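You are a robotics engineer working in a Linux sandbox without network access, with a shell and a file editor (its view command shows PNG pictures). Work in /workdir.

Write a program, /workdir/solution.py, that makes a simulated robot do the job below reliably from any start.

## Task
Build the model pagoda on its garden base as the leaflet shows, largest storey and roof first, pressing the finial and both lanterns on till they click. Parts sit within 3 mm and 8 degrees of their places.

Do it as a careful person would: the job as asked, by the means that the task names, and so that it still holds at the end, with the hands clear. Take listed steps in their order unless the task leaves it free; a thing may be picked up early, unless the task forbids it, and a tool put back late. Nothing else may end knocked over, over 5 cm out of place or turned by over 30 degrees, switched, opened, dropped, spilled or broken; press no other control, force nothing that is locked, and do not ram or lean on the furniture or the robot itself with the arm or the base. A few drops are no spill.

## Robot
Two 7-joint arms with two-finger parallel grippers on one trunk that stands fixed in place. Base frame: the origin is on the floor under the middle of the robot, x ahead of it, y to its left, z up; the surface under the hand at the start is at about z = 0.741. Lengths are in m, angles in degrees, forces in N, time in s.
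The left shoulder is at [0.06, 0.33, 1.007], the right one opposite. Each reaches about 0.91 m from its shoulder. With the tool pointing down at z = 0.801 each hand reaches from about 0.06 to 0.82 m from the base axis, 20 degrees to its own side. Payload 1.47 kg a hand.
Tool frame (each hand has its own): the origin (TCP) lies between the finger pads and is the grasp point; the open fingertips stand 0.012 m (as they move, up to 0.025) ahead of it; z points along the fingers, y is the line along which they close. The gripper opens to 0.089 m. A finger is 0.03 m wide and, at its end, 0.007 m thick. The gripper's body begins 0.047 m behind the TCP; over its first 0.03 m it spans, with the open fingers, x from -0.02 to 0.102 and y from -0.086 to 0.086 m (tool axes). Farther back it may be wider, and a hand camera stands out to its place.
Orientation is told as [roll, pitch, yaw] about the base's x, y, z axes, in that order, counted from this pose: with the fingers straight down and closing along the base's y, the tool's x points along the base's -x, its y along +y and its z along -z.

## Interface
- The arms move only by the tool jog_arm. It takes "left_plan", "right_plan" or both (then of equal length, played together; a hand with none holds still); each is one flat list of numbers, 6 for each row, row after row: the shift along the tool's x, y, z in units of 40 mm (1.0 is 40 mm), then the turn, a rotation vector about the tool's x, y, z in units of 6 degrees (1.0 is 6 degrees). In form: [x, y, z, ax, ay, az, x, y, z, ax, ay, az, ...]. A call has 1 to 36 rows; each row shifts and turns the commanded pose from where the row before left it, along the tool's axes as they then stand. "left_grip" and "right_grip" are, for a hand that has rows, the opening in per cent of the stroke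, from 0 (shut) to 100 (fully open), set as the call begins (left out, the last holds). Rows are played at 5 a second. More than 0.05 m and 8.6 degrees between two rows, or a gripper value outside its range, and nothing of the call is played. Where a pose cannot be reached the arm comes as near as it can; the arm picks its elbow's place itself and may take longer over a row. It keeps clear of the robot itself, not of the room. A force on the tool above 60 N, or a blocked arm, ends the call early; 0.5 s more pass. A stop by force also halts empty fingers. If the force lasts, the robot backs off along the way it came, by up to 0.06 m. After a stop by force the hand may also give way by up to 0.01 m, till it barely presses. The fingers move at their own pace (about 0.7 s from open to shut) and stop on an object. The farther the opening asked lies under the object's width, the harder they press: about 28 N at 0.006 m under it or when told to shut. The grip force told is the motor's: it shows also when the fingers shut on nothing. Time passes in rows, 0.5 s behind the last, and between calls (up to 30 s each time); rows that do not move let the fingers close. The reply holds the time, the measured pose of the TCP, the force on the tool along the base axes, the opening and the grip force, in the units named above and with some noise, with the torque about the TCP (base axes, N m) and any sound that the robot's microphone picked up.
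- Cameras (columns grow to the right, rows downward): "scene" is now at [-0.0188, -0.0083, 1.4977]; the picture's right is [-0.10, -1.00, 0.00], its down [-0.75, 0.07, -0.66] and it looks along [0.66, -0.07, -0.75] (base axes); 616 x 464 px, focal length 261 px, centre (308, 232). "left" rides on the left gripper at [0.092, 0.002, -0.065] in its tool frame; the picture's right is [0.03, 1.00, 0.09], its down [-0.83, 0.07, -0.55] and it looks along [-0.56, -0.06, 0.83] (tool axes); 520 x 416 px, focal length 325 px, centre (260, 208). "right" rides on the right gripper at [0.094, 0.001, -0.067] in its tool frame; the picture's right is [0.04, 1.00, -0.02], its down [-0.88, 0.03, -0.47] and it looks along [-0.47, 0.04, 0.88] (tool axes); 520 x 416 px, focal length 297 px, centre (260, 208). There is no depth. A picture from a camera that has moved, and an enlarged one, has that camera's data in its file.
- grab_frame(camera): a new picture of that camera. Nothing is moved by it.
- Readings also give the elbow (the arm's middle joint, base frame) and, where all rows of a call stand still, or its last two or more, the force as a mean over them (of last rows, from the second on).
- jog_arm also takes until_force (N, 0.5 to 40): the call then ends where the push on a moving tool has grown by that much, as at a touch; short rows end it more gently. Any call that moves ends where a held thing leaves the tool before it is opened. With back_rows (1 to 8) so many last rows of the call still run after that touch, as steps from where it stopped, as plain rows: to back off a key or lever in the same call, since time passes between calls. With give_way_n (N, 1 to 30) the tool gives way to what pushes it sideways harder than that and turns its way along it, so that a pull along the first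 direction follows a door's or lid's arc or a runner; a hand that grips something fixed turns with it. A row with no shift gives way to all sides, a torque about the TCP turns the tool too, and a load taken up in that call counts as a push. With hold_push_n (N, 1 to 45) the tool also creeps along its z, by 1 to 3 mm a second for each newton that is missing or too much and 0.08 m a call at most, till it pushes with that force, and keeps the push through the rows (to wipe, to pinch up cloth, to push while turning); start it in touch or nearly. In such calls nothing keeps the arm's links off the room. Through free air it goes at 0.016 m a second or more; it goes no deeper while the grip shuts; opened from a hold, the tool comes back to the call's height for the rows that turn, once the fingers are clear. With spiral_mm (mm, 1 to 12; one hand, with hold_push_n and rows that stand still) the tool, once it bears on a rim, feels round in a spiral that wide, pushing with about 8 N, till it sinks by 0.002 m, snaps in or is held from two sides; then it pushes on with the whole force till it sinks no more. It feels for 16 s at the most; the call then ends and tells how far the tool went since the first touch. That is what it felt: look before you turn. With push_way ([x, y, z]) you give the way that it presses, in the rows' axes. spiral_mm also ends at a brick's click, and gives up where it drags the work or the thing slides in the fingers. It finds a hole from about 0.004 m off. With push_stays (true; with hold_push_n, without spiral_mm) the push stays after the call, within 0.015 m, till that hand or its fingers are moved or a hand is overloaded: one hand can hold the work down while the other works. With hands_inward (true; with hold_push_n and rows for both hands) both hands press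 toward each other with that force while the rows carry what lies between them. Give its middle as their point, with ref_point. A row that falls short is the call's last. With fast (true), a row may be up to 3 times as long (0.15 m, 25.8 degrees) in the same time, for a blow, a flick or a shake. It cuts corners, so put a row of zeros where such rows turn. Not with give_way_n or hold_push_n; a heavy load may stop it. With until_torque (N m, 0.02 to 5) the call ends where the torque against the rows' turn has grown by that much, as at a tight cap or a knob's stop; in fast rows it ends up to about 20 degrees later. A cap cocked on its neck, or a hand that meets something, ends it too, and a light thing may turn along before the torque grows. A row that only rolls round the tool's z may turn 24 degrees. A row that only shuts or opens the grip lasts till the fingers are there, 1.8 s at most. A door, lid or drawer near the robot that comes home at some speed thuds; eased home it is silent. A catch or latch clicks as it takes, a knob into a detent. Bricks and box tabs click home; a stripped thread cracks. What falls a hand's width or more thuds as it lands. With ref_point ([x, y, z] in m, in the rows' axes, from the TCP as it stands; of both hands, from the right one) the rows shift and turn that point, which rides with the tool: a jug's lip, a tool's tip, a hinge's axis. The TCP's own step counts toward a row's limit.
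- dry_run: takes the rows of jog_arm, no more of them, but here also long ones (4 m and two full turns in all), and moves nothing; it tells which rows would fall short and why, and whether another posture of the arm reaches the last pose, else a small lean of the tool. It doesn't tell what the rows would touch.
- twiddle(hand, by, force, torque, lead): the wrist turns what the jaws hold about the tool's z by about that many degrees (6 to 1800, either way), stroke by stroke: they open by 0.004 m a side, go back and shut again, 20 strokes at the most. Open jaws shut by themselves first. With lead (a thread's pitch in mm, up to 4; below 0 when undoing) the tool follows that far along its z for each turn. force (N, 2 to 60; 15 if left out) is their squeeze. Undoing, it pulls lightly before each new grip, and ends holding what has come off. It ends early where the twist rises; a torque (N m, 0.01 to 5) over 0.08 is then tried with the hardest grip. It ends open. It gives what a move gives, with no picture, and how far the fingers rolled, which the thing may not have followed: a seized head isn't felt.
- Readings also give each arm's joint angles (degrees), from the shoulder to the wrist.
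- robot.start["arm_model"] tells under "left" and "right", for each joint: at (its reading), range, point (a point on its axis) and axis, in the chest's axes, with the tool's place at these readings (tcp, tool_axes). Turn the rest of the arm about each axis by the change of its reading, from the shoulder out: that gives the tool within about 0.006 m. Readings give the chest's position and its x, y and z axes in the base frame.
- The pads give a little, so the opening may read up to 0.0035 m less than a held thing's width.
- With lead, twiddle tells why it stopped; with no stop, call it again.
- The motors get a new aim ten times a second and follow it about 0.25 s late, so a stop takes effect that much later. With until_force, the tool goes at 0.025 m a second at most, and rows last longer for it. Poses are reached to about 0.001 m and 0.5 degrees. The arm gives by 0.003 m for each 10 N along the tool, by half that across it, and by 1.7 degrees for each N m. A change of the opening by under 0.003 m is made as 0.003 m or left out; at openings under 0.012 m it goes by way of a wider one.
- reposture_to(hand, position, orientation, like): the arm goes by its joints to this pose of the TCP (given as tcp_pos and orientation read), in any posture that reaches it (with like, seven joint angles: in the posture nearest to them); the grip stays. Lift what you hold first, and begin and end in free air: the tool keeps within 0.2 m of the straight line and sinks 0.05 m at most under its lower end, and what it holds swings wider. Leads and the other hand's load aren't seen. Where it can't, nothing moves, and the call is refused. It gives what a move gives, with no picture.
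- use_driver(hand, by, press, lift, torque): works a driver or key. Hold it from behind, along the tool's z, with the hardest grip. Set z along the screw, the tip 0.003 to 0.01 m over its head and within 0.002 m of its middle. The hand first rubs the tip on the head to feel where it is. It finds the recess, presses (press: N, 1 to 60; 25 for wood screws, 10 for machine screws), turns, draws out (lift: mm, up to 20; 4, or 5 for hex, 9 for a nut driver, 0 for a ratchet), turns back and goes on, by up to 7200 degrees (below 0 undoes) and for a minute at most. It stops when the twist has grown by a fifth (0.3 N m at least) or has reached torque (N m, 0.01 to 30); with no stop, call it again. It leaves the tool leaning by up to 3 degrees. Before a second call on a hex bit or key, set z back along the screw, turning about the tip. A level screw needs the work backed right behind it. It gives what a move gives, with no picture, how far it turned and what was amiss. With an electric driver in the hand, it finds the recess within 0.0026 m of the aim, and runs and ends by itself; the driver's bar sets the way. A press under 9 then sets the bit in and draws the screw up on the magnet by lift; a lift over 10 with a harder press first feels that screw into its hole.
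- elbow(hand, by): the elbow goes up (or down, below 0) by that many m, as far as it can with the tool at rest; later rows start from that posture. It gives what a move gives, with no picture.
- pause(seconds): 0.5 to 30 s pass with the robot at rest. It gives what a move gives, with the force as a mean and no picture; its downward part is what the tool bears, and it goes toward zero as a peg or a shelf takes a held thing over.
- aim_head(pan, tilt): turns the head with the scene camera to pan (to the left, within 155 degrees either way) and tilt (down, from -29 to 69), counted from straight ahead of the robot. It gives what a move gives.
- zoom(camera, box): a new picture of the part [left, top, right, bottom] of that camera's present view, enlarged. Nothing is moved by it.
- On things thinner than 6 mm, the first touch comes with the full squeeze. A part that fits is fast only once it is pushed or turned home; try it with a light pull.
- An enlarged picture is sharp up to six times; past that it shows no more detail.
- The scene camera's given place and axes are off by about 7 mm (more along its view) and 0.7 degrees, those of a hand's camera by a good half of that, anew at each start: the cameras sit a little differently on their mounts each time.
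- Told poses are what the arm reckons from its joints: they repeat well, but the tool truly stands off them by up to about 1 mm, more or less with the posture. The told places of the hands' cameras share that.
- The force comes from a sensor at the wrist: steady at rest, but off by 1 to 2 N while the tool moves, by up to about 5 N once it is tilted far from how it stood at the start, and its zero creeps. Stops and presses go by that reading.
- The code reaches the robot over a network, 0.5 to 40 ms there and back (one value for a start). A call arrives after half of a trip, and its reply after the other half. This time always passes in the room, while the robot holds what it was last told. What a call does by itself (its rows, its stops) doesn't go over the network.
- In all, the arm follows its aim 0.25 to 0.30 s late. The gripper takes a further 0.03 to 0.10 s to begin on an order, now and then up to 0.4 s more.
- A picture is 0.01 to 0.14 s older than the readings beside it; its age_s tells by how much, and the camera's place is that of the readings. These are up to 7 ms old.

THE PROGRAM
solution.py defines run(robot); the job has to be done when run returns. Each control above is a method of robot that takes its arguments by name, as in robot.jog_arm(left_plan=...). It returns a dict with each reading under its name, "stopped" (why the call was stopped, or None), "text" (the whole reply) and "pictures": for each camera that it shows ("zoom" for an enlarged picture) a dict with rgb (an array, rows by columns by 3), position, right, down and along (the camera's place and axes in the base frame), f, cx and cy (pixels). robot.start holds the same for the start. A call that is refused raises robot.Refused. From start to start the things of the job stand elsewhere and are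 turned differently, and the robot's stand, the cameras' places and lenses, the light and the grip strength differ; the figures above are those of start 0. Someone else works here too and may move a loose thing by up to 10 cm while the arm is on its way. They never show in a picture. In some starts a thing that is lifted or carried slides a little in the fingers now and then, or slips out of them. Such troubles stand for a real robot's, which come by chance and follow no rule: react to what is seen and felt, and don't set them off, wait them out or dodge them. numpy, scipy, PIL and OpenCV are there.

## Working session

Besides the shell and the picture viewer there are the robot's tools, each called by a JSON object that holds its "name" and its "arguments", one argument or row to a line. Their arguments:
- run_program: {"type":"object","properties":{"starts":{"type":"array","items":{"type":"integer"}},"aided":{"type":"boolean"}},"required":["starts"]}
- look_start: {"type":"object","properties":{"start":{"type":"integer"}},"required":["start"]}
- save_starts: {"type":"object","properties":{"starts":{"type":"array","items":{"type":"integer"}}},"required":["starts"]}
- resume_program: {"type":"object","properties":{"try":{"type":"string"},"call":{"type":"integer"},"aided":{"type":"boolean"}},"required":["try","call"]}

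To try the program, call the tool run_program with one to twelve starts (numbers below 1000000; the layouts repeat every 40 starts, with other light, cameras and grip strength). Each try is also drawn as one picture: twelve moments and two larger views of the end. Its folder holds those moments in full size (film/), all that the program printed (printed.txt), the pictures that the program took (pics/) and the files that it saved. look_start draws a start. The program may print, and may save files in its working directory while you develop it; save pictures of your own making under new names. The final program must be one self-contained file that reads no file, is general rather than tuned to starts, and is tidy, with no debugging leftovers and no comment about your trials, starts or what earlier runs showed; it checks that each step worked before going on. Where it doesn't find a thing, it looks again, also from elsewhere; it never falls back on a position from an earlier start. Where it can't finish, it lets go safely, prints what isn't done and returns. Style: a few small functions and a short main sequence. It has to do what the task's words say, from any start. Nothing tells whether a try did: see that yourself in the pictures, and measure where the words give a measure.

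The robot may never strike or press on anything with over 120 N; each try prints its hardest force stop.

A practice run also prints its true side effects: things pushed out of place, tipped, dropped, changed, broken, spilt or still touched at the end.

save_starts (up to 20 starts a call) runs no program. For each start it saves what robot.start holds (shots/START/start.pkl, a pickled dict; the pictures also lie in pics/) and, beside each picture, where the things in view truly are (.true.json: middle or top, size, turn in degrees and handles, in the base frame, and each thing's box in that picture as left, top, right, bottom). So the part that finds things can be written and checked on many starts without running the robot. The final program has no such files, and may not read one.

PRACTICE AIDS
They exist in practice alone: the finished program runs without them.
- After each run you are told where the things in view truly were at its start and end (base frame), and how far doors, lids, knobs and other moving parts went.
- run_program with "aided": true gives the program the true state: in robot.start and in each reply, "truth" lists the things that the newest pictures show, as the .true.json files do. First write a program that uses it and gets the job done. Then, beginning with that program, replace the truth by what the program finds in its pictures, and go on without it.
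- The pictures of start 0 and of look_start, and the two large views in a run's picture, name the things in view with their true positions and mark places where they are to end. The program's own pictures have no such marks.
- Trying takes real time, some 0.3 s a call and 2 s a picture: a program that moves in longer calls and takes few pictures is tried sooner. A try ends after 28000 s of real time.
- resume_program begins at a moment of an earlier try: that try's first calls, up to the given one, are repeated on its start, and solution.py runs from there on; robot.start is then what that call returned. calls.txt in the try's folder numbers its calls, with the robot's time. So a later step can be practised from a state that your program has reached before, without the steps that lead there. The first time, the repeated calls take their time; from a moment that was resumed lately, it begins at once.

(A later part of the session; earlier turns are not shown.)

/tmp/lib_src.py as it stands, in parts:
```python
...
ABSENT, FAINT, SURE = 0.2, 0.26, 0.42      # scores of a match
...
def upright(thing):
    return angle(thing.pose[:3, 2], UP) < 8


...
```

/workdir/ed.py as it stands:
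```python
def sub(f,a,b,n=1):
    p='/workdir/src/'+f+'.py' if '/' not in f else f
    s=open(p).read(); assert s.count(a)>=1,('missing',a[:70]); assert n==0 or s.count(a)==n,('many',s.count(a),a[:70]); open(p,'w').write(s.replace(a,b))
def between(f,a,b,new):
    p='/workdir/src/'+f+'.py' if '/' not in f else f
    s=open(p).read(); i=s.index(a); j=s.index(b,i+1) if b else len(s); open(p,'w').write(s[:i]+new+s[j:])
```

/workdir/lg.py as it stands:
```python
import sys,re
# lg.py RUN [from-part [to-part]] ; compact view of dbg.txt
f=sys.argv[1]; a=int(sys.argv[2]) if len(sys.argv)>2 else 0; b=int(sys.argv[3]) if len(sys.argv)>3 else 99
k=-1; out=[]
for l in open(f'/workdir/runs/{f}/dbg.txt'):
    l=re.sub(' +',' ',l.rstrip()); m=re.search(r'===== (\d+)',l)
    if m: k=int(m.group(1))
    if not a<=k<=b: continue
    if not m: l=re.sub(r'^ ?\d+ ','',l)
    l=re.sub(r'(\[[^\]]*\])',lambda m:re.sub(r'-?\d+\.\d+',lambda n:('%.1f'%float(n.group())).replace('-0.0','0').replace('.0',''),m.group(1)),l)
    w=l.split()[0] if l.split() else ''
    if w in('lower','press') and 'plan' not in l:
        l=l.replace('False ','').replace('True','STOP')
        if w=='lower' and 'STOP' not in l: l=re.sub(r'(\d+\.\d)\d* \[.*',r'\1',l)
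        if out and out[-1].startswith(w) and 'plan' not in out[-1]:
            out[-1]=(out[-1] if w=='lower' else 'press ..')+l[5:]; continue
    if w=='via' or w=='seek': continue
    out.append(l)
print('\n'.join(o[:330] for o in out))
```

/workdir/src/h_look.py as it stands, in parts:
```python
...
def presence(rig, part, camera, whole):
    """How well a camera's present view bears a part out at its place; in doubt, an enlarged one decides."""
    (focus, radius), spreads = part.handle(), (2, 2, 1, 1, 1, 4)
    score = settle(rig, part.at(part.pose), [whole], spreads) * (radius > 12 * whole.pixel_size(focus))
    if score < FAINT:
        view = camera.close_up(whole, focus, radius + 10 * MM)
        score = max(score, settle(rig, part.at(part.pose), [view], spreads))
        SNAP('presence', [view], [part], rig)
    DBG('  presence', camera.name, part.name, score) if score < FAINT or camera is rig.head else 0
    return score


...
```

```bash
cd /workdir && cat src/e_robot.py && cat mk.py build.py && cat dev/t63.py && ls runs | tail -30
```

```text
# ---------------------------------------------------------------- the robot

def camera_pose(picture):
    axes = np.c_[picture["right"], picture["down"], picture["along"]]
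    return frame(picture["position"], Rotation.from_matrix(axes).as_matrix())


class Rig:
    """The robot with its latest readings, and the things known to be round it."""

    def __init__(self, robot):
        self.robot, self.readings, self.moved, self.clicked = robot, dict(robot.start), 0.0, False
        self.desk = self.base = self.mat = self.holder = self.leaflet = None
        self.things, self.parts, self.built = [], [], []
        self.doubted, self.unfound, self.last_seen = [], [], {}
        self.arms = [Arm(self, hand) for hand in HANDS]
        self.head = Camera(self, "scene")

    def call(self, control, **arguments):
        try:
            reply = getattr(self.robot, control)(**arguments)
        except self.robot.Refused as refusal:
            raise Trouble(f"{control} was refused: {refusal}") from None
        self.readings.update(reply)
        heard = str(reply.get("heard"))
        self.clicked = (self.clicked or "snap" in heard or "click" in heard) and "pop" not in heard
        if control == "reposture_to":
            self.moved = reply["t"]
        for arm in self.arms:
            if arm.load:
                arm.load.pose = arm.pose @ arm.hold
        return reply

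    def loose(self):
        return [part for part in self.parts if part.pose is not None and part not in self.built]

    def standing(self):
        return [self.base, self.holder, *self.built, *self.loose()]

    def forget(self, part):
        """Drops a part's pose; the arms keep off that spot till the part is found again."""
        self.last_seen[part], part.pose = part.at(part.pose), None

    def obstacles(self, without=()):
        """Boxes round the known things; the pillar, which topples at a touch, gets a wider berth while it is loose."""
        known = [self.last_seen.get(thing) if thing.pose is None else thing for thing in self.things if thing not in without]
        boxes = [thing.pose @ thing.boxes * ((1.6, 1.6, 1, 1) if thing.long and thing not in self.built else 1)
                 for thing in known if thing]
        return np.concatenate(boxes if self.built or self.loose() else boxes + [self.base.pose @ unexplored()])


class Camera:
    def __init__(self, rig, name):
        self.rig, self.name, self.correction = rig, name, np.eye(4)
        self.green, self.grey_by_green = np.array([60, 100, 85]), np.array([2.2, 1.42, 1.6])
        self.first = rig.readings["pictures"][name]
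        self.size = np.array(np.shape(self.first["rgb"])[1::-1])

    def view(self, picture):
        covers = box_faces(np.concatenate([arm.boxes() for arm in self.rig.arms]))
        return View(np.asarray(picture["rgb"], np.uint8), camera_pose(picture) @ self.correction, picture["f"],
                    np.array([picture["cx"], picture["cy"]]) - 0.5, self.green * self.grey_by_green, covers)

    def enlarged(self, whole, corner, size):
        """An enlarged picture, with its colours brought into line with the whole view's."""
        left, top, right, bottom = (int(v) for v in np.round(np.r_[corner, corner + size]))
        picture = self.rig.call("zoom", camera=self.name, box=[left, top, right, bottom])["pictures"]["zoom"]
        gain = (whole.rgb[top:bottom, left:right].mean((0, 1)) + 1) / (np.mean(picture["rgb"], (0, 1)) + 1)
        return {**picture, "rgb": np.minimum(picture["rgb"] * gain, 255)}

    def whole(self):
        if self.rig.readings["t"] < self.rig.moved + 0.4:
            self.rig.call("pause", seconds=0.5)
        picture = self.rig.call("grab_frame", camera=self.name)["pictures"][self.name]
        rgb = np.asarray(picture["rgb"])[::4, ::4]
        if greenish(rgb).mean() > 0.03:
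            self.green = np.median(rgb[greenish(rgb)], 0) + 1
        return self.view(picture)

    def doubled(self):
        """The whole view, put together from four enlarged quarters."""
        whole, half = self.whole(), self.size / 2
        rows = [[self.enlarged(whole, half * (u, v), half) for u in (0, 1)] for v in (0, 1)]
        return self.view({**rows[0][0], "rgb": np.vstack([np.hstack([p["rgb"] for p in row]) for row in rows])})

    def close_up(self, whole, point, radius):
        """An enlarged view of what the present whole view shows within a radius of the point."""
        size = self.size * np.clip(2.2 * radius / whole.pixel_size(point) / self.size[1], 1 / 6, 1)
        return self.view(self.enlarged(whole, np.clip(whole.project(point) - size / 2, 0, self.size - size), size))


class Arm:
    def __init__(self, rig, hand):
        self.rig, self.hand, self.camera = rig, hand, Camera(rig, hand)
        chest = frame(rig.readings["chest position"], np.array(rig.readings["chest axes"]).T)
        self.kinematics = Kinematics(rig.readings["arm_model"][hand], chest)
        self.side = np.sign(self.kinematics.points[0, 1])
        self.home = frame(self.kinematics.points[0] + (0.3, 0.07 * self.side, 0.1)) @ attitude(0)
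        self.home_posture = self.kinematics.solve([self.home])[0][0]
        self.mount = inverse(self.pose) @ camera_pose(self.camera.first)
        self.aim, self.load, self.hold = self.pose, None, None

    def reading(self, name):
        return np.array(self.rig.readings[f"{self.hand}_{name}"])

    @property
    def pose(self):
        axes = Rotation.from_euler("xyz", self.reading("orientation"), degrees=True).as_matrix()
        return frame(self.reading("tcp_pos"), axes) @ turn("y", 180)

    @property
    def width(self):
        return float(self.reading("width"))

    @property
    def eye(self):
        return (self.pose @ self.mount)[:3, 3]

    @property
    def other(self):
        return next(arm for arm in self.rig.arms if arm is not self)

    def outward(self, point):
        return bearing(point - self.kinematics.points[0])

    def carried_boxes(self):
        boxes = hand_boxes(self.width)
        return np.concatenate([boxes, self.hold @ self.load.boxes]) if self.load else boxes

    def boxes(self):
        links = self.kinematics.link_boxes([self.reading("joint angles")])[0][0]
        return np.concatenate([links, self.pose @ hand_boxes(self.width)])

    def gaps(self, postures, keep_off=()):
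        """For each posture, the gap between each obstacle and the arm with its load; and the tool's pose."""
        links, tools = self.kinematics.link_boxes(postures)
        moving = np.concatenate([links, tools[:, None] @ self.carried_boxes()], 1)
        return np.c_[clearances(moving, self.rig.obstacles([self.load]), 35 * MM),
                     clearances(moving, np.array([*self.other.boxes(), *keep_off]), 55 * MM) - 20 * MM], tools

    def effort(self, poses, fixed):
        """How awkward it is to reach each pose, with the other arm at home; infinite if it cannot be done."""
        postures, reached = self.kinematics.solve(poses)
        links, tools = self.kinematics.link_boxes(postures)
        parked = self.other.kinematics.link_boxes([self.other.home_posture])[0][0]
        reached &= (self.kinematics.room(postures).min(1) > 4) & (clearances(links, fixed).min(1) > 15 * MM)
        reached &= clearances(np.concatenate([links, tools[:, None] @ hand_boxes(0)[-4:]], 1),
                              np.concatenate([parked, self.other.home @ hand_boxes(OPEN)]), 0.05).min(1) > 0.04
        return np.where(reached, self.kinematics.strain(postures), np.inf)

    def exits(self, pose, posture):
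        """Poses and postures above, behind and beside this one."""
        poses = [shift(-back, 0, up) @ pose for back in (0, 0.1, 0.2) for up in (0.04, 0.1, 0.2, 0.3)]
        poses += [shift(0, aside, 0.1) @ pose for aside in (-0.12, 0.12)]
        return [node[:2] for node in zip(poses, *self.kinematics.solve(poses, posture)) if node[2]]

    def way_out(self, posture):
        """Poses and postures that lead from a tight spot, step by step, upward and to ever more room."""
        nodes = []
        for _ in range(12):
            poses = [self.kinematics.chain([posture])[2][0] @ twist(step)
                     for step in unit(RANDOM.normal(size=(100, 6))) * np.repeat([22 * MM, 0.13], 3)]
            postures, reached = self.kinematics.solve(poses, posture)
            gaps, tools = self.gaps(postures)
            cramped = np.log(np.exp(-gaps / (5 * MM)).sum(1)) - tools[:, 2, 3] / 0.04 + self.kinematics.strain(postures)
            k = np.where(reached, cramped, np.inf).argmin()
            nodes.append((tools[k], posture := postures[k]))
        return nodes + self.exits(*nodes[-1])

    def route(self, goal, posture):
        """Poses and postures by which the joints can go to the goal without coming near anything;
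        a load stays over the mat as far as possible."""
        nodes = [(self.pose, self.reading("joint angles")), (goal, posture), (self.home, self.home_posture)]
        nodes += self.exits(*nodes[0]) + self.exits(*nodes[1])
        end_gaps, ends = self.gaps([nodes[0][1], posture])

        def length(a, b):
            return apart(nodes[a][0], nodes[b][0])[0] + 0.003 * np.abs(nodes[a][1] - nodes[b][1]).max()

        @functools.cache
        def leeway(a, b):
            """What share of the wished margin is kept between two nodes; near the ends less is wished."""
            gaps, tools = self.gaps(np.linspace(nodes[a][1], nodes[b][1], 2 + int(length(a, b) / 0.012)))
            away = np.linalg.norm(tools[:, None, :2, 3] - ends[:, :2, 3], axis=2)[..., None]
            margin = min(12 * MM + 0.04 * length(a, b), 34 * MM)
            wished = np.minimum(margin, (end_gaps - 1.5 * MM + 0.15 * away).min(1))
            return (1 + (gaps - wished) / np.maximum(wished, 4 * MM)).min()

        for attempt, least in enumerate((1, 1, 0.75, 0.5)):
            if attempt == 1:
                nodes += [node for k in (0, 1) if end_gaps[k].min() < 30 * MM for node in self.way_out(nodes[k][1])]
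            tolls = [0.4 if self.load and not on_mat(self.rig.mat, pose[:3, 3]) else 0.05 for pose, _ in nodes]
            queue, left = [(0.0, 0.0, [0])], set(range(len(nodes)))
            while queue:
                _, cost, path = heapq.heappop(queue)
                if path[-1] in left and (len(path) == 1 or leeway(*path[-2:]) >= least):
                    if path[-1] == 1:
                        DBG('  tight route', least) if attempt else 0
                        return [nodes[k] for k in path[1:]]
                    left.remove(path[-1])
                    for k in left:
                        onward = cost + length(path[-1], k) + tolls[k]
                        heapq.heappush(queue, (onward + length(k, 1), onward, path + [k]))
        raise Trouble(f"the {self.hand} arm finds no free way")

    def travel(self, goal, detours=3):
        """Goes to a pose through free air; where the robot picks another posture on the way, the rest is planned anew."""
        postures, reached = self.kinematics.solve([goal])
        if not reached[0]:
            raise Trouble(f"the {self.hand} arm cannot reach there")
        if np.any(np.greater(apart(self.pose, goal), (2 * MM, 1))):
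            for pose, posture in self.route(goal, postures[0]):
                (self.carry if self.load else self.reposture)(pose, posture)
                if detours and np.abs(posture - self.reading("joint angles")).max() > 17:
                    return self.travel(goal, detours - 1)

    def retire(self):
        """Goes home; if there is no way, the other arm goes home first."""
        try:
            self.travel(self.home)
        except Trouble:
            if self.other.load:
                raise
            self.other.travel(self.other.home)
            self.travel(self.home)

    def reposture(self, pose, posture):
        """Goes by the joints, in stages short enough to leave the robot no other posture or path to choose."""
        now = self.reading("joint angles")
        postures = np.linspace(now, posture, 3 + int(np.abs(posture - now).max() / 2.5))
        path = self.kinematics.chain(postures)[2]
        way = path[:, :3, 3] - path[0, :3, 3]
        swing, sag = np.linalg.norm(np.cross(way, unit(way[-1])), axis=1).max(), min(0, way[-1, 2]) - way[:, 2].min()
        if swing > 0.16 or sag > 0.03 or np.abs(posture - now).max() > (100 if posture[5] > -20 and posture[1] > -55 else 19):
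            self.reposture(path[len(path) // 2], postures[len(path) // 2])
            return self.reposture(pose, posture)
        angles = Rotation.from_matrix((pose @ turn("y", 180.001))[:3, :3]).as_euler("xyz", degrees=True)
        try:
            stopped = self.rig.call("reposture_to", hand=self.hand, position=pose[:3, 3].tolist(),
                                    orientation=angles.tolist(), like=posture.tolist())["stopped"]
            self.note_aim(pose, stopped)
        except Trouble:
            DBG('refused', self.hand, pose, now, posture, __import__('sys').exc_info()[1])
            stopped = self.follow([*path[1:-1], pose, pose])
        DBG('OTHER POSTURE', now, posture, self.reading("joint angles")) if np.abs(posture - self.reading("joint angles")).max() > 17 else 0
        if np.any(np.greater(apart(self.pose, pose), (5 * MM, 2))):
            raise Trouble(f"the {self.hand} arm did not get where it should: {stopped}")

    def carry(self, pose, posture):
        """Takes the load along the joints' straight way at an even, gentle pace."""
        path = self.kinematics.chain(np.linspace(self.reading("joint angles"), posture, 300))[2]
        ends = inverse(path[0]) @ self.aim, inverse(path[-1]) @ pose
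        run = np.cumsum([1e-6] + [np.divide(apart(a, b), (18 * MM, 6)).max() for a, b in zip(path, path[1:])])
        stops = np.searchsorted(run, np.linspace(0, run[-1], int(run[-1]) + 2)[1:])
        if stopped := self.follow([path[k] @ blend(*ends, run[k] / run[-1]) for k in stops] + [pose]):
            raise Trouble(f"the {self.hand} arm was stopped while carrying the {self.load.name}: {stopped}")
        DBG('  carried', len(stops), apart(self.pose, pose)[0] * 1000, self.reading("joint angles") - posture)
        if apart(self.pose, pose)[0] > 2 * MM or np.abs(posture - self.reading("joint angles")).max() > 10:
            self.reposture(pose, posture)

    def note_aim(self, goal, stopped):
        """Keeps track of the commanded pose, from which the next rows count."""
        self.aim = self.pose if stopped or apart(goal, self.pose)[0] > 2 * MM else goal

    def follow(self, poses, **options):
        """Leads the tool through these poses, one a row; tells why it was stopped, if it was."""
        for k in range(0, len(poses), 36):
            stretch = poses[k:k + 36]
            rows = np.array([untwist(inverse(a) @ b) for a, b in zip([self.aim] + stretch, stretch)])
            options[f"{self.hand}_plan"] = (rows / np.repeat([40 * MM, np.radians(6)], 3)).ravel().tolist()
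            stopped = self.rig.call("jog_arm", **options)["stopped"]
            self.note_aim(stretch[-1], stopped)
            if stopped:
                return stopped
        return None

    def slide(self, goal, step=20 * MM, rest=0, **options):
        """Goes straight to a pose in rows of this length, then rests for some rows."""
        distance, degrees = apart(self.aim, goal)
        count = int(np.ceil(max(distance / step, degrees / 4, 1)))
        return self.follow([blend(self.aim, goal, min(1, (k + 1) / count)) for k in range(count + rest)], **options)

    def grip(self, width):
        self.slide(self.aim, rest=1, **{f"{self.hand}_grip": float(np.clip(width / OPEN * 100, 0, 100))})

    def looking_at(self, point, tool, distance, below=0.0):
        """The pose with these tool axes from which the camera sees the point so far below its picture's middle."""
        return frame(point - apply(tool @ self.mount @ turn("x", -below), UP * distance)) @ tool

    def faces(self, point):
        """Whether the point lies near and in front of the hand's camera."""
        seen = apply(inverse(self.pose @ self.mount), point)
        return bool(0 < seen[2] < 0.45 and np.abs(seen[:2]).max() < 0.75 * seen[2])

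    def within_reach(self, poses, keep_off=()):
        """Those of the poses that the arm can take up with room to spare."""
        postures, reached = self.kinematics.solve(poses)
        easy = np.flatnonzero(reached & (self.kinematics.strain(postures) < 0.7))
        return [poses[k] for k in easy[self.gaps(postures, keep_off)[0][easy].min(1) >= 25 * MM]]

    def headroom(self, pose):
        """The narrowest gap on the joints' straight way to a pose."""
        way = np.linspace(self.reading("joint angles"), self.kinematics.solve([pose])[0][0], 8)
        return self.gaps(way[2:])[0].min()
import sys,pickle
from build import source
upto=int(sys.argv[1]) if len(sys.argv)>1 else 99
res=[pickle.dumps(d.get('state',d)) for f in sys.argv[2:] for d in [pickle.load(open(f,'rb'))]]
import os
s=source(False,['m_main']+os.environ.get('X','').split())+'\nUPTO=%d\nRESUME=%r\n'%(upto,res); compile(s,'s','exec'); open('/workdir/solution.py','w').write(s)
for f,r in zip(sys.argv[2:],res): print(f,'call',pickle.loads(r)['calls'])
import sys,glob,re
def source(final=False,extra=()):
    parts=[open(f).read().strip('\n') for f in sorted(glob.glob('/workdir/src/*.py'))]
    s='\n\n\n'.join(parts)+'\n'
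    if final: return re.sub(r'^ *(DBG|SNAP|MARK)\(.*\n','',s,flags=re.M)
    return s+'\n\n'+'\n'.join(open('/workdir/dev/'+f+'.py').read() for f in ('dbg',*extra))
if __name__=='__main__':
    a=sys.argv[1:]
    s=source(a==['final'],[] if a==['final'] else a); compile(s,'solution.py','exec'); open('/workdir/solution.py','w').write(s); print(s.count('\n'),'lines')
from sim import *
os.environ['V']='1'
f=glob.glob('/workdir/runs/'+sys.argv[1]+'*.pkl')[0]; D=pickle.load(open(f,'rb')); pickle.dump(D.get('state',D),open('/workdir/runs/045_start63/tmp.pkl','wb'))
rig=load('045_start63/tmp')
part=rig.parts[int(sys.argv[2])]
G['mount'](rig,part,0); print('ok')
044_start18
044_start23
044_start7
045_start42
045_start47
045_start55
045_start57
045_start58
045_start59
045_start61
045_start62
045_start63
045_start64
045_start71
045_start74
046_start103
046_start114
046_start43
046_start46
046_start48
046_start49
046_start50
046_start51
046_start53
046_start54
046_start87
047_start138
047_start86
047_start88
047_start94
```

```bash
cd /workdir && ls runs/047_start88 | tr '\n' ' ' | cut -c1-2500; echo; python3 lg.py 047_start88 | tail -60 | cut -c1-200; cat dev/m_main.py dev/dbg.py
```

```text
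calls.txt dbg.txt endtruth.pkl film film.png moves.txt pics printed.txt s001_survey_finial.jpg s001_survey_finial.pkl s002_presence_spireblock.jpg s002_presence_spireblock.pkl s003_inspect_leftlantern.jpg s003_inspect_leftlantern.pkl s004_hover_leftlantern.jpg s004_hover_leftlantern.pkl s005_watch_leftlantern.jpg s005_watch_leftlantern.pkl s006_watch_leftlantern.jpg s006_watch_leftlantern.pkl s007_watch_leftlantern.jpg s007_watch_leftlantern.pkl s008_hover_leftlantern.jpg s008_hover_leftlantern.pkl s009_inspect_rightlantern.jpg s009_inspect_rightlantern.pkl s010_hover_rightlantern.jpg s010_hover_rightlantern.pkl s011_inspect_rightlantern.jpg s011_inspect_rightlantern.pkl s012_hover_rightlantern.jpg s012_hover_rightlantern.pkl s013_watch_rightlantern.jpg s013_watch_rightlantern.pkl s014_watch_rightlantern.jpg s014_watch_rightlantern.pkl s015_watch_rightlantern.jpg s015_watch_rightlantern.pkl s016_hover_rightlantern.jpg s016_hover_rightlantern.pkl s017_inspect_stair.jpg s017_inspect_stair.pkl s018_hover_stair.jpg s018_hover_stair.pkl s019_inspect_stair.jpg s019_inspect_stair.pkl s020_hover_stair.jpg s020_hover_stair.pkl s021_watch_stair.jpg s021_watch_stair.pkl s022_watch_stair.jpg s022_watch_stair.pkl s023_inspect_storey1.jpg s023_inspect_storey1.pkl s024_hover_storey1.jpg s024_hover_storey1.pkl s025_watch_storey1.jpg s025_watch_storey1.pkl s026_watch_storey1.jpg s026_watch_storey1.pkl s027_watch_storey1.jpg s027_watch_storey1.pkl s028_inspect_roof1.jpg s028_inspect_roof1.pkl s029_hover_roof1.jpg s029_hover_roof1.pkl s030_watch_roof1.jpg s030_watch_roof1.pkl s031_watch_roof1.jpg s031_watch_roof1.pkl s032_watch_roof1.jpg s032_watch_roof1.pkl s033_inspect_storey2.jpg s033_inspect_storey2.pkl s034_hover_storey2.jpg s034_hover_storey2.pkl s035_watch_storey2.jpg s035_watch_storey2.pkl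 s036_watch_storey2.jpg s036_watch_storey2.pkl s037_watch_storey2.jpg s037_watch_storey2.pkl s038_inspect_roof2.jpg s038_inspect_roof2.pkl s039_hover_roof2.jpg s039_hover_roof2.pkl s040_watch_roof2.jpg s040_watch_roof2.pkl s041_watch_roof2.jpg s041_watch_roof2.pkl s042_watch_roof2.jpg s042_watch_roof2.pkl s043_inspect_storey3.jpg s043_inspect_storey3.pkl s044_hover_storey3.jpg s044_hover_storey3.pkl s045_watch_storey3.jpg s045_watch_storey3.pkl s046_watch_storey3.jpg s046_watch_storey3.pkl s047_watch_storey3.jpg s047_watch_storey3.pkl s048_inspect_roof3.jpg s048_inspect_roof3.pkl s049_hover_roof3.jpg s049_hover_roof3.pkl s050_watch_roof3.jpg s050_watch_roof3.pkl s051_watch_roof3.jpg

mishap the right arm was stopped while carrying the pillar: stopped in row 12 (right hand): the held thing left the tool; the commanded pose is now the measured one 0.000 <619.2 -148.6 986.6 y-23.4 t0
TROUBLE the right arm was stopped while carrying the pillar: stopped in row 12 (right hand): the held thing left the tool; the commanded pose is now the measured one
survey [pillar] missing [pillar]
survey [pillar] missing [pillar]
survey [pillar] missing [pillar]
TROUBLE the pillar is not to be found
survey [pillar] missing []
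jumped [0.1 0.3]
inspect pillar 0.308 <724.4 -473.1 723.9 y176.2 t83.5>
base 0.401 [0.2 0 0 0 0 0]
presence scene left lantern 0.482
presence scene right lantern 0.468
presence scene stair 0.458
presence scene roof 5 0.350
plan pillar inf [inf inf] [0.5 0.5]
trial inf room -11.657 9.718
rescue [inf]
TROUBLE there is no room to grip the pillar
inspect pillar 0.296 <725.6 -469.0 724.8 y176.8 t84.5>
base 0.400 [0 0 0 0 0 -0.1]
presence scene left lantern 0.469
presence scene right lantern 0.467
presence scene stair 0.454
presence scene roof 5 0.334
plan pillar inf [inf inf] [0.5 0.5]
trial inf room -13.563 9.628
rescue [inf]
TROUBLE there is no room to grip the pillar
inspect pillar 0.265 <724.4 -465.7 722.9 y177.2 t84.1>
base 0.400 [0 0 0 0 0 0]
presence scene left lantern 0.478
presence scene right lantern 0.463
presence scene stair 0.457
presence scene roof 5 0.340
plan pillar inf [inf inf] [0.5 0.5]
trial inf room -15.153 9.646
rescue [inf]
TROUBLE there is no room to grip the pillar
inspect pillar 0.325 <725.5 -470.7 738.7 y175.9 t87.8>
base 0.400 [0.2 0 0 0 0 -0.1]
presence scene left lantern 0.476
presence scene right lantern 0.467
presence scene stair 0.452
presence scene roof 5 0.325
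plan pillar inf [inf inf] [0.5 0.5]
trial inf room -7.595 9.931
rescue [inf]
TROUBLE there is no room to grip the pillar
inspect pillar 0.281 <724.8 -472.3 746.2 y175.5 t89.8>
base 0.403 [0.2 0 0 0 0 -0.1]
presence scene left lantern 0.485
presence scene right lantern 0.462
presence scene stair 0.450
presence scene roof 5 0.323
plan pillar inf [inf inf] [0.5 0.5]
trial inf room -4.702 9.635
rescue [inf]
TROUBLE there is no room to grip the pillar
ENDED there is no room to grip the pillar
done 1399.900 calls 1077 built 13
_call=Rig.call
def _counted(self,control,**a):
    _N[1]+=1
    q0=self.readings.get(a.get('hand','')+'_joint angles')
    r=_call(self,control,**a)
    if control=='reposture_to':
        if not _MOVES: _MOVES.append(open('moves.txt','w'))
        print(_N[1],a['hand'],repr([q0,np.round(a['like'],1).tolist(),r[a['hand']+'_joint angles'],r[a['hand']+'_contact_force']]),r['text'][:0],file=_MOVES[0],flush=True)
    s=[(k,r[k]) for k in r if 'sound' in k or 'heard' in k]
    if s or (r.get('stopped') and 'as much as' not in r['stopped']): DBG('   !!',_N[1],control,s,r.get('stopped'))
    moved=[]; T=r.get('truth') or []
    for t in (T['things'] if isinstance(T,dict) and 'things' in T else T):
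        p=np.array(t['centre'],float)*1000; L=_TRUE.setdefault(t['name'],[])
        if any(a.load is not None and np.linalg.norm(a.load.centre()*1000-p)<25 for a in self.arms):
            L[:]=[q for q in L if np.linalg.norm(q-p)>20]; continue
        k=min(range(len(L)),key=lambda k:np.linalg.norm(L[k]-p),default=None)
        if k is None or np.linalg.norm(L[k]-p)>20: L.append(p)
        elif np.abs(L[k]-p).max()>1.5: moved.append('%s %s'%(t['name'],np.round(p-L[k]))); L[k]=p
    if moved: DBG('   ~~',_N[1],control,*moved[:4],len(moved))
    return r
_TRUE={}; _MOVES=[]
Rig.call=_counted
class _Stop(Exception): pass
_mount=mount
def mount(rig,part,mishaps):
    k=rig.parts.index(part)
    if not mishaps: SAVE('state%02d'%k,STATE(rig)); DBG('=====',k,part.name,'call',_N[1],'t',rig.readings['t'])
    if k>=UPTO: raise _Stop
    return _mount(rig,part,mishaps)
def VERDICT(rig):
    T=rig.call('grab_frame',camera='scene').get('truth') or []; SAVE('endtruth',T)
    poses=[p.pose for p in rig.parts]; out={}
    for p,pl in places(rig).items():
        p.pose=replace(pl,guide=None).pose(); key=p.name.replace('left ','').replace('right ','').rstrip(' 12345')
        for t in T:
            if key in t['name'] and np.linalg.norm(t['centre']-p.centre())<0.015:
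                out[rig.parts.index(p)]=np.r_[(t['centre']-p.centre())*1000,t.get('tilt',0),0 if p.shape.period==ROUND else wrap(t['yaw']-bearing(rig.base.pose[:3,0]),90)]
    for p,q in zip(rig.parts,poses): p.pose=q
    if out:
        A=np.array(list(out.values())); d=np.median(A,0)*(1,1,1,0,1); A-=d
        DBG('VERDICT',d,'worst',np.abs(A).max(0),'unseen',[k for k in range(17) if k not in out and k not in (5,7,9,11,13)])
def run(robot):
    import traceback
    _OUT[0]=open('dbg.txt','w'); SNAPPING[0]=True; rig=None
    try:
        if RESUME and robot.start.get('t',1)>0: rig=RESTORE(robot,min(map(_pickle.loads,RESUME),key=lambda S:sum(np.abs(np.subtract(S['readings'][k],robot.start[k])).sum() for k in ('left_joint angles','right_joint angles','t') if k in robot.start)))
        else: rig=Rig(robot); twice_if_needed(get_ready,rig); twice_if_needed(survey,rig,rig.parts[0]); SAVE('state_first',STATE(rig)); clear_site(rig)
        build(rig)
    except _Stop: pass
    except Exception: DBG(traceback.format_exc()[-900:] if not isinstance(__import__('sys').exc_info()[1],Trouble) else 'ENDED %s'%__import__('sys').exc_info()[1])
    for arm in rig.arms:
        with contextlib.suppress(Trouble): arm.retire()
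    try: SAVE('state_end',STATE(rig)); VERDICT(rig)
    except Exception: DBG(traceback.format_exc()[-500:])
    rig.call('aim_head',pan=150,tilt=0); DBG('done',rig.readings['t'],'calls',_N[1],'built',len(rig.built))
import time as _time, pickle as _pickle, os as _os
def _fmt(a):
    if isinstance(a,np.ndarray) and a.shape==(4,4):
        return '<%.1f %.1f %.1f y%.1f t%.1f>'%(*(a[:3,3]*1000),bearing(a[:3,0]),angle(a[:3,2],UP))
    if isinstance(a,(float,np.floating)): return '%.3f'%a
    if isinstance(a,(list,tuple,np.ndarray)):
        if isinstance(a,np.ndarray) and a.ndim==0: return '%.4f'%a
        return '['+' '.join(('%.2f'%v if isinstance(v,(float,np.floating)) else _fmt(v)) for v in a)+']'
    return str(a)
_T0=_time.time()
_OUT=[None]
def DBG(*a): print('%4d'%(_time.time()-_T0),*[_fmt(v) for v in a],file=_OUT[0],flush=True)
def PACK(v): return dict(jpg=cv2.imencode('.png',v.rgb)[1],pose=v.pose,f=v.f,centre=v.centre,white=v.white,covers=v.covers)
def UNPACK(d): return View(cv2.imdecode(d['jpg'],1),d['pose'],d['f'],d['centre'],d['white'],d['covers'])
def SAVE(n,o): _pickle.dump(o,open(n+'.pkl','wb'))
LASTMARK=[None]
def MARK(*a): LASTMARK[0]=a

_N=[0,0]
def OVERLAY(view,things,others,k=1,count=500,col=(0,255,255)):
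    img=cv2.resize(view.rgb,None,fx=k,fy=k,interpolation=cv2.INTER_CUBIC)
    for t in things:
        if t.pose is None: continue
        p,_=outline(view,t,covers_of(view,t,others),count)
        for u,v in (view.project(apply(t.pose,p))+.5)*k-.5: img[int(round(v)),int(round(u))]=col
    return img
def STATE(rig):
    return dict(calls=_N[1],snaps=_N[0],readings={k:v for k,v in rig.readings.items() if k not in('pictures','truth')},first={c.name:{**c.first,'rgb':np.shape(c.first['rgb'])} for c in [rig.head]+[a.camera for a in rig.arms]},
      cams=[(c.correction,c.green,c.grey_by_green) for c in [rig.head]+[a.camera for a in rig.arms]],arms=[(a.mount,a.aim) for a in rig.arms],scale=rig.base.mm/MM,poses=[t.pose for t in rig.things],built=[rig.parts.index(p) for p in rig.built])
def RESTORE(robot,S):
    class R: start={**S['readings'],'pictures':{n:{**p,'rgb':np.zeros(p['rgb'],np.uint8)} for n,p in S['first'].items()}}
    rig=Rig(R); rig.robot=robot; _N[:]=S['snaps'],S['calls']
    for c,v in zip([rig.head]+[a.camera for a in rig.arms],S['cams']): c.correction,c.green,c.grey_by_green=v
    for a,v in zip(rig.arms,S['arms']): a.mount,a.aim=v
    furnish(rig,S['poses'][3],S['scale'])
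    for t,p in zip(rig.things,S['poses']): t.pose=p
    rig.built=[rig.parts[k] for k in S['built']]
    return rig
SNAPPING=[False]
def SNAP(name,views,things,rig):
    if not SNAPPING[0]: return
    _N[0]+=1; n='s%03d_%s_%s'%(_N[0],name,things[-1].name.replace(' ',''))
    cv2.imwrite(n+'.jpg',np.hstack([OVERLAY(v,things,rig.things) for v in views])[...,::-1],[1,96])
    SAVE(n,dict(state=STATE(rig),views=[dict(PACK(v),jpg=cv2.imencode('.jpg',v.rgb,[1,97])[1]) for v in views]))
```

```bash
cd /workdir && ls runs/047_start88/*.pkl | sed -n '72,82p'; cat > /tmp/e.py <<'E'
from ed import *
sub('h_look','    if score < FAINT:\n        part.pose = supposed.pose','    if score < ((FAINT + SURE) / 2 if part.long and not upright(part) else FAINT):\n        part.pose = supposed.pose',1)
E
PYTHONPATH=. python3 /tmp/e.py; python3 mk.py 99 runs/047_start88/s075*.pkl; grep -c refused runs/047_start88/dbg.txt; sed -n '868,905p' runs/047_start88/calls.txt | cut -c1-110
```

```text
runs/047_start88/s071_watch_roof5.pkl
runs/047_start88/s072_watch_roof5.pkl
runs/047_start88/s073_inspect_pillar.pkl
runs/047_start88/s074_hover_pillar.pkl
runs/047_start88/s075_survey_finial.pkl
runs/047_start88/s076_survey_finial.pkl
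runs/047_start88/s077_survey_finial.pkl
runs/047_start88/s078_survey_finial.pkl
runs/047_start88/s079_inspect_pillar.pkl
runs/047_start88/s080_base_gardenbase.pkl
runs/047_start88/s081_presence_leftlantern.pkl
runs/047_start88/s075_survey_finial.pkl call 904
0
868 1113.0 s jog_arm
869 1114.1 s jog_arm
870 1116.9 s jog_arm
871 1119.5 s jog_arm
872 1122.3 s jog_arm
873 1123.5 s jog_arm
874 1125.8 s jog_arm
875 1128.6 s reposture_to
876 1130.7 s reposture_to
877 1132.0 s jog_arm
878 1132.0 s grab_frame
879 1132.1 s zoom
880 1132.1 s zoom
881 1132.1 s zoom
882 1132.1 s zoom
883 1134.1 s reposture_to
884 1135.0 s jog_arm
885 1135.0 s grab_frame
886 1135.1 s zoom
887 1135.1 s zoom
888 1135.1 s zoom
889 1135.1 s zoom
890 1137.3 s reposture_to
891 1139.4 s reposture_to
892 1142.0 s jog_arm
893 1142.0 s grab_frame
894 1142.0 s zoom
895 1142.0 s zoom
896 1142.0 s zoom
897 1142.0 s zoom
898 1144.0 s reposture_to
899 1144.9 s jog_arm
900 1144.9 s grab_frame
901 1144.9 s zoom
902 1145.0 s zoom
903 1145.0 s zoom
904 1145.0 s zoom
905 1172.3 s reposture_to
```

{"name": "resume_program", "arguments": {
  "try": "047_start88",
  "call": 904
}}

```text
start 88: the simulator could not run this start; take another
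```

```bash
cd /workdir; ls runs | tail -3; ls runs/048* | head; python3 lg.py 048_start88 | tail -30 | cut -c1-200; df -h /workdir | tail -1; free -g
```

```text
047_start86
047_start88
047_start94
/dev/vda        252G   20G   62G  25% /
               total        used        free      shared  buff/cache   available
Mem:               3           0           3           0           0           3
Swap:              0           0           0ls: cannot access 'runs/048*': No such file or directory
Traceback (most recent call last):
  File "/workdir/lg.py", line 5, in <module>
    for l in open(f'/workdir/runs/{f}/dbg.txt'):
             ~~~~^^^^^^^^^^^^^^^^^^^^^^^^^^^^^^
FileNotFoundError: [Errno 2] No such file or directory: '/workdir/runs/048_start88/dbg.txt'
```

```bash
cd /workdir && ls runs/046_start51/*.pkl | sed -n '70,80p'; python3 mk.py 99 runs/046_start51/s075*.pkl runs/047_start88/s075*.pkl; grep -c refused runs/046_start51/dbg.txt; python3 lg.py 046_start51 | grep -A25 '===== 13' | cut -c1-200
```

```text
runs/046_start51/s069_hover_roof5.pkl
runs/046_start51/s070_watch_roof5.pkl
runs/046_start51/s071_watch_roof5.pkl
runs/046_start51/s072_watch_roof5.pkl
runs/046_start51/s073_inspect_pillar.pkl
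runs/046_start51/s074_hover_pillar.pkl
runs/046_start51/s075_survey_finial.pkl
runs/046_start51/s076_survey_finial.pkl
runs/046_start51/s077_survey_finial.pkl
runs/046_start51/s078_survey_finial.pkl
runs/046_start51/s079_survey_finial.pkl
runs/046_start51/s075_survey_finial.pkl call 910
runs/047_start88/s075_survey_finial.pkl call 904
1
2218 ===== 13 pillar call 842 t 1107.400
inspect pillar 0.577 <654.8 -381.8 744.0 y18.0 t0.2>
plan pillar 0.456 [inf 0.4] [0.5 0.4]
move pillar right 0.456 tool <-4.6 2.6 244.3 y-30.0 t150.0> to <586.4 -10.8 757.0 y65.1 t0.0>
hover 0.491 <654.1 -382.0 744.3 y18.0 t0.1> <650.1 -380.6 1049.3 y-12.1 t150.0>
down [1.3 -0.5 0.3 -2.4 2 3.1]
gripped 4.635 4.400 25.9000 [-0.9 -0.4 0.7]
!! 876 reposture_to [[heard thud]] stopped (right hand): the held thing left the tool; the commanded pose is now the measured one
mishap the right arm did not get where it should: stopped (right hand): the held thing left the tool; the commanded pose is now the measured one 0.000 <612.8 -60.6 995.4 y53.9 t0.7>
TROUBLE the right arm did not get where it should: stopped (right hand): the held thing left the tool; the commanded pose is now the measured one
survey [pillar] missing [pillar]
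survey [pillar] missing [pillar]
survey [pillar] missing [pillar]
TROUBLE the pillar is not to be found
survey [pillar] missing [pillar]
survey [pillar] missing [pillar]
survey [pillar] missing [pillar]
TROUBLE the pillar is not to be found
survey [pillar] missing [pillar]
survey [pillar] missing [pillar]
survey [pillar] missing [pillar]
TROUBLE the pillar is not to be found
survey [pillar] missing [pillar]
survey [pillar] missing [pillar]
survey [pillar] missing [pillar]
TROUBLE the pillar is not to be found
```

{"name": "resume_program", "arguments": {
  "try": "046_start51",
  "call": 909
}}

```text
start 51: the program ran to its end; ended at 2646 s after 1128 calls; force stops 0; side effects: pg pillar was dropped, not set down; picture: runs/049_start51/film.png
truly, at the start (base frame, m): pagoda storey middle [0.544, -0.361, 0.763], turned -151.0 degrees; pagoda roof middle [0.576, 0.234, 0.754], turned 92.0 degrees; pagoda storey middle [0.481, -0.214, 0.76], turned 114.0 degrees; pagoda roof middle [0.585, 0.118, 0.754], turned 89.0 degrees; pagoda storey middle [0.494, -0.123, 0.76], turned -70.0 degrees; pagoda roof middle [0.464, 0.282, 0.754], turned 67.0 degrees; pagoda storey middle [0.503, -0.303, 0.76], turned 142.0 degrees; pagoda roof middle [0.573, 0.34, 0.754], turned -179.0 degrees; pagoda storey middle [0.548, -0.116, 0.76], turned -177.0 degrees; pagoda roof middle [0.477, 0.167, 0.754], turned 102.0 degrees; heart pillar middle [0.655, -0.382, 0.872], turned -96.0 degrees; spire block middle [0.577, -0.181, 0.75], turned 175.0 degrees; ringed spire middle [0.476, -0.391, 0.763], turned -75.0 degrees; stone stair middle [0.657, -0.226, 0.751], turned 157.0 degrees; spire finial middle [0.628, -0.369, 0.751], turned 5.0 degrees; stone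 lantern middle [0.619, -0.226, 0.753], turned -39.0 degrees
truly, at the end (base frame, m): pagoda storey middle [0.547, 0.135, 0.764], turned -61.0 degrees; pagoda roof middle [0.634, 0.209, 0.754], turned 67.0 degrees; ringed spire middle [0.476, -0.391, 0.763], turned -75.0 degrees; wind-up radio crank middle [0.567, 0.5, 0.836], turned to -0.0 degrees (shut 0.0, open 360.0); bunch of keys middle [0.43, 0.51, 0.74], turned 10.0 degrees; wind-up radio mode switch middle [0.531, 0.506, 0.768], slid to 0.0 (shut 0.0, open 0.016); wind-up radio middle [0.563, 0.532, 0.779], turned -83.0 degrees
truly, parts that move: washers drawer slides from 0 (shut) to 95 (open) mm: 0 at the start, 0 to 0 on the way, 0 at the end; wind-up radio crank turns from 0 (shut) to 360 (open) degrees: -0 at the start, -0 to -0 on the way, -0 at the end; wind-up radio mode switch slides from 0 (shut) to 16 (open) mm: 0 at the start, 0 to 0 on the way, 0 at the end
```

```bash
cd /workdir; python3 lg.py 049_start51 | cut -c1-220 | head -120
```

```text
1501 ===== 13 pillar call 910 t 1179.500
pillar [0.1] [0.1]
survey [pillar] missing [pillar]
pillar [0.1 0.6 0.6 0.6 0.6 0.6 0.6 0.2 0.2 0.2 0.1 0.2 0.2 0.2] [0.1 0.3 0.3 0.3 0.3 0.3 0.3 0.2 0.1 0.2 0.1 0.2 0.1 0.1]
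survey [pillar] missing []
pillar [[0.4 <581.3 8.5 869.5 y-87.4 t134.3>] [0.3 <578.2 137.5 746.1 y-143.4 t89.9>] [0.2 <607.5 -110.8 753.7 y-99.7 t90.5>] [0.4 <580.2 47.1 831.6 y-85.3 t134.3>] [0.3 <577.1 164.4 716.9 y-85.2 t45.6>] [0.2 <453.3 -100
inspect pillar 0.289 <578.2 137.5 746.1 y-84.7 t89.9>
pillar [0.1] [0.1]
survey [pillar] missing [pillar]
pillar [0.1 0.6 0.6 0.6 0.6 0.6 0.6 0.2 0.2 0.2 0.1 0.2 0.2 0.1] [0.1 0.2 0.3 0.2 0.3 0.2 0.3 0.1 0.2 0.1 0.1 0.1 0.1 0.1]
survey [pillar] missing []
pillar [[0.4 <577.1 154.4 729 y-89 t45.8>] [0.3 <582.4 -29.4 858.8 y-88.2 t101.6>] [0.3 <575.4 192.1 813.2 y-88 t78.3>] [0.2 <580.6 -131.3 808.2 y-96.1 t92.3>] [0.2 <576.9 142.8 799.5 y-82.4 t89>] [0.2 <659.1 15 852.8 y-
inspect pillar 0.178 <577.1 154.4 729.0 y-88.4 t45.8>
pillar [0.1] [0.1]
survey [pillar] missing [pillar]
pillar [0.1 0.6 0.6 0.6 0.6 0.6 0.6 0.2 0.2 0.2 0.1 0.2 0.2 0.1] [0.1 0.2 0.2 0.2 0.2 0.2 0.3 0.1 0.1 0.1 0.1 0.2 0.1 0.1]
survey [pillar] missing []
pillar [[0.3 <578.6 147.6 730.2 y-88.4 t45.2>] [0.2 <649.5 -102.4 762.6 y112.8 t72.3>] [0.3 <553.6 123.9 827.6 y113.9 t106.4>] [0.2 <685 -155.5 745.6 y111.5 t82.7>] [0.2 <587.4 73.7 779.8 y110.6 t96.1>] [0.1 <614.1 41.5 
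inspect pillar 0.275 <553.6 123.9 827.6 y115.4 t106.4>
pillar [0.1] [0.1]
survey [pillar] missing [pillar]
pillar [0.1 0.6 0.6 0.6 0.6 0.6 0.6 0.2 0.2 0.2 0.1 0.2 0.2 0.1] [0.1 0.2 0.2 0.2 0.2 0.2 0.2 0.2 0.2 0.2 0.1 0.2 0.2 0.1]
survey [pillar] missing [pillar]
pillar [0.1 0.7 0.6 0.7 0.6 0.7 0.6 0.2 0.2 0.2 0.1 0.2 0.2 0.1] [0.1 0.2 0.2 0.2 0.2 0.2 0.2 0.2 0.2 0.2 0.1 0.1 0.1 0.1]
survey [pillar] missing [pillar]
TROUBLE the pillar is not to be found
pillar [0.1] [0.1]
survey [pillar] missing [pillar]
pillar [0.1 0.6 0.6 0.6 0.6 0.2 0.2 0.2 0.2 0.2 0.1 0.2 0.2 0.2] [0.1 0.2 0.2 0.2 0.2 0.2 0.2 0.2 0.2 0.1 0.1 0.1 0.2 0.2]
survey [pillar] missing [pillar]
pillar [0.1 0.7 0.6 0.7 0.6 0.7 0.6 0.2 0.2 0.2 0.1 0.2 0.2 0.2] [0.1 0.2 0.2 0.2 0.3 0.2 0.2 0.2 0.2 0.2 0.1 0.2 0.2 0.2]
survey [pillar] missing []
pillar [[0.4 <577.9 147.9 732 y-88.7 t45.3>] [0.3 <648.5 -103.4 767.8 y110.5 t77.6>] [0.3 <545 160.8 814.8 y112.4 t100.9>] [0.2 <647 -96.3 762 y110.6 t78.8>] [0.3 <544.4 162.5 815 y113.1 t100.8>] [0.2 <645.9 -108 783.2 y
inspect pillar 0.306 <545.0 160.8 814.8 y113.3 t100.9>
pillar [0.1] [0.1]
survey [pillar] missing [pillar]
pillar [0.1 0.6 0.6 0.6 0.6 0.6 0.6 0.2 0.2 0.2 0.1 0.2 0.2 0.1] [0.1 0.2 0.2 0.2 0.2 0.2 0.2 0.2 0.2 0.2 0.1 0.2 0.2 0.1]
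survey [pillar] missing [pillar]
pillar [0.1 0.7 0.6 0.6 0.6 0.7 0.6 0.2 0.2 0.2 0.2 0.2 0.2 0.2] [0.1 0.2 0.2 0.2 0.2 0.2 0.2 0.2 0.2 0.2 0.1 0.2 0.2 0.2]
survey [pillar] missing [pillar]
TROUBLE the pillar is not to be found
pillar [0.1] [0.1]
survey [pillar] missing [pillar]
pillar [0.1 0.6 0.6 0.6 0.6 0.6 0.6 0.2 0.2 0.2 0.1 0.2 0.1 0.1] [0.1 0.2 0.2 0.2 0.2 0.2 0.2 0.2 0.2 0.2 0.1 0.1 0.1 0.1]
survey [pillar] missing [pillar]
pillar [0.1 0.7 0.6 0.7 0.6 0.7 0.6 0.2 0.2 0.2 0.2 0.2 0.2 0.1] [0.1 0.2 0.2 0.2 0.2 0.2 0.3 0.2 0.2 0.2 0.1 0.1 0.2 0.1]
survey [pillar] missing []
pillar [[0.1 <578.7 146.6 731.3 y-87.5 t45.2>] [0.1 <575.2 -41.9 735.8 y89.3 t89.1>] [0.1 <578 178.7 739.9 y89.9 t91.1>] [0.1 <559 -50 764.8 y-99 t92.3>] [0.1 <579.5 143.2 762.2 y77.2 t90.2>] [0.2 <687.6 -260.1 741.5 y99
inspect pillar 0.217 <662.7 -7.3 747.6 y95.0 t90.1>
pillar [0.1] [0.1]
survey [pillar] missing [pillar]
pillar [0.1 0.6 0.6 0.6 0.6 0.6 0.6 0.2 0.2 0.2 0.2 0.2 0.2 0.2] [0.1 0.2 0.2 0.2 0.2 0.2 0.2 0.2 0.2 0.1 0.1 0.2 0.1 0.2]
survey [pillar] missing [pillar]
pillar [0.1 0.7 0.6 0.7 0.6 0.7 0.6 0.2 0.2 0.2 0.2 0.2 0.2 0.1] [0.1 0.2 0.2 0.2 0.2 0.2 0.2 0.1 0.2 0.1 0.2 0.1 0.2 0.1]
survey [pillar] missing [pillar]
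TROUBLE the pillar is not to be found
pillar [0.2] [0.2]
survey [pillar] missing [pillar]
pillar [0.1 0.6 0.6 0.6 0.6 0.6 0.6 0.2 0.2 0.2 0.1 0.2 0.2 0.1] [0.1 0.2 0.2 0.2 0.2 0.2 0.2 0.2 0.2 0.2 0.1 0.2 0.1 0.1]
survey [pillar] missing [pillar]
pillar [0.1 0.6 0.6 0.7 0.6 0.7 0.6 0.2 0.2 0.2 0.2 0.2 0.2 0.2] [0.1 0.2 0.2 0.2 0.2 0.2 0.2 0.2 0.2 0.2 0.1 0.1 0.2 0.2]
survey [pillar] missing [pillar]
TROUBLE the pillar is not to be found
pillar [0.1] [0.1]
survey [pillar] missing [pillar]
pillar [0.1 0.6 0.6 0.6 0.6 0.6 0.6 0.2 0.2 0.2 0.1 0.2 0.2 0.2] [0.1 0.2 0.2 0.2 0.2 0.2 0.2 0.2 0.2 0.2 0.1 0.1 0.2 0.1]
survey [pillar] missing [pillar]
pillar [0.1 0.7 0.6 0.7 0.6 0.7 0.6 0.2 0.2 0.2 0.1 0.2 0.2 0.1] [0.1 0.2 0.2 0.2 0.2 0.2 0.2 0.2 0.2 0.2 0.1 0.1 0.2 0.1]
survey [pillar] missing [pillar]
TROUBLE the pillar is not to be found
pillar [0.1] [0.1]
survey [pillar] missing [pillar]
pillar [0.1 0.6 0.6 0.6 0.6 0.6 0.6 0.2 0.2 0.2 0.1 0.2 0.2 0.1] [0.1 0.2 0.2 0.2 0.2 0.2 0.2 0.2 0.2 0.1 0.1 0.2 0.2 0.1]
survey [pillar] missing [pillar]
pillar [0.1 0.7 0.6 0.7 0.6 0.7 0.6 0.2 0.2 0.2 0.2 0.2 0.2 0.2] [0.1 0.2 0.2 0.2 0.2 0.2 0.2 0.2 0.2 0.2 0.1 0.1 0.2 0.2]
survey [pillar] missing [pillar]
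TROUBLE the pillar is not to be found
pillar [0.1] [0.1]
survey [pillar] missing [pillar]
pillar [0.1 0.6 0.6 0.6 0.6 0.6 0.6 0.2 0.2 0.2 0.1 0.2 0.2 0.2] [0.1 0.3 0.2 0.2 0.2 0.2 0.2 0.1 0.2 0.2 0.1 0.2 0.1 0.2]
survey [pillar] missing []
jumped [0.3 0.4]
pillar [[0.4 <581.2 -6.1 883.8 y-90.7 t134.3>] [0.2 <528.6 -131.4 742.4 y80.6 t88.1>] [0.2 <580.4 144.9 752.3 y80.5 t92.2>] [0.4 <580.2 34 844.7 y-90.8 t134.3>] [0.3 <576.1 188.6 693.8 y-90.8 t45.7>] [0.5 <580.1 37.8 840
inspect pillar 0.246 <580.4 144.9 752.3 y79.6 t92.2>
pillar [0.1] [0.1]
survey [pillar] missing [pillar]
pillar [0.1 0.6 0.6 0.6 0.6 0.6 0.6 0.2 0.2 0.2 0.1 0.2 0.2 0.1] [0.1 0.2 0.2 0.2 0.2 0.2 0.2 0.1 0.2 0.2 0.1 0.1 0.1 0.1]
survey [pillar] missing [pillar]
pillar [0.1 0.7 0.6 0.6 0.6 0.7 0.6 0.2 0.2 0.2 0.2 0.2 0.2 0.2] [0.1 0.2 0.2 0.2 0.2 0.2 0.2 0.2 0.2 0.2 0.1 0.2 0.2 0.1]
survey [pillar] missing [pillar]
TROUBLE the pillar is not to be found
ENDED the pillar is not to be found
done 2646.300 calls 2038 built 13
```

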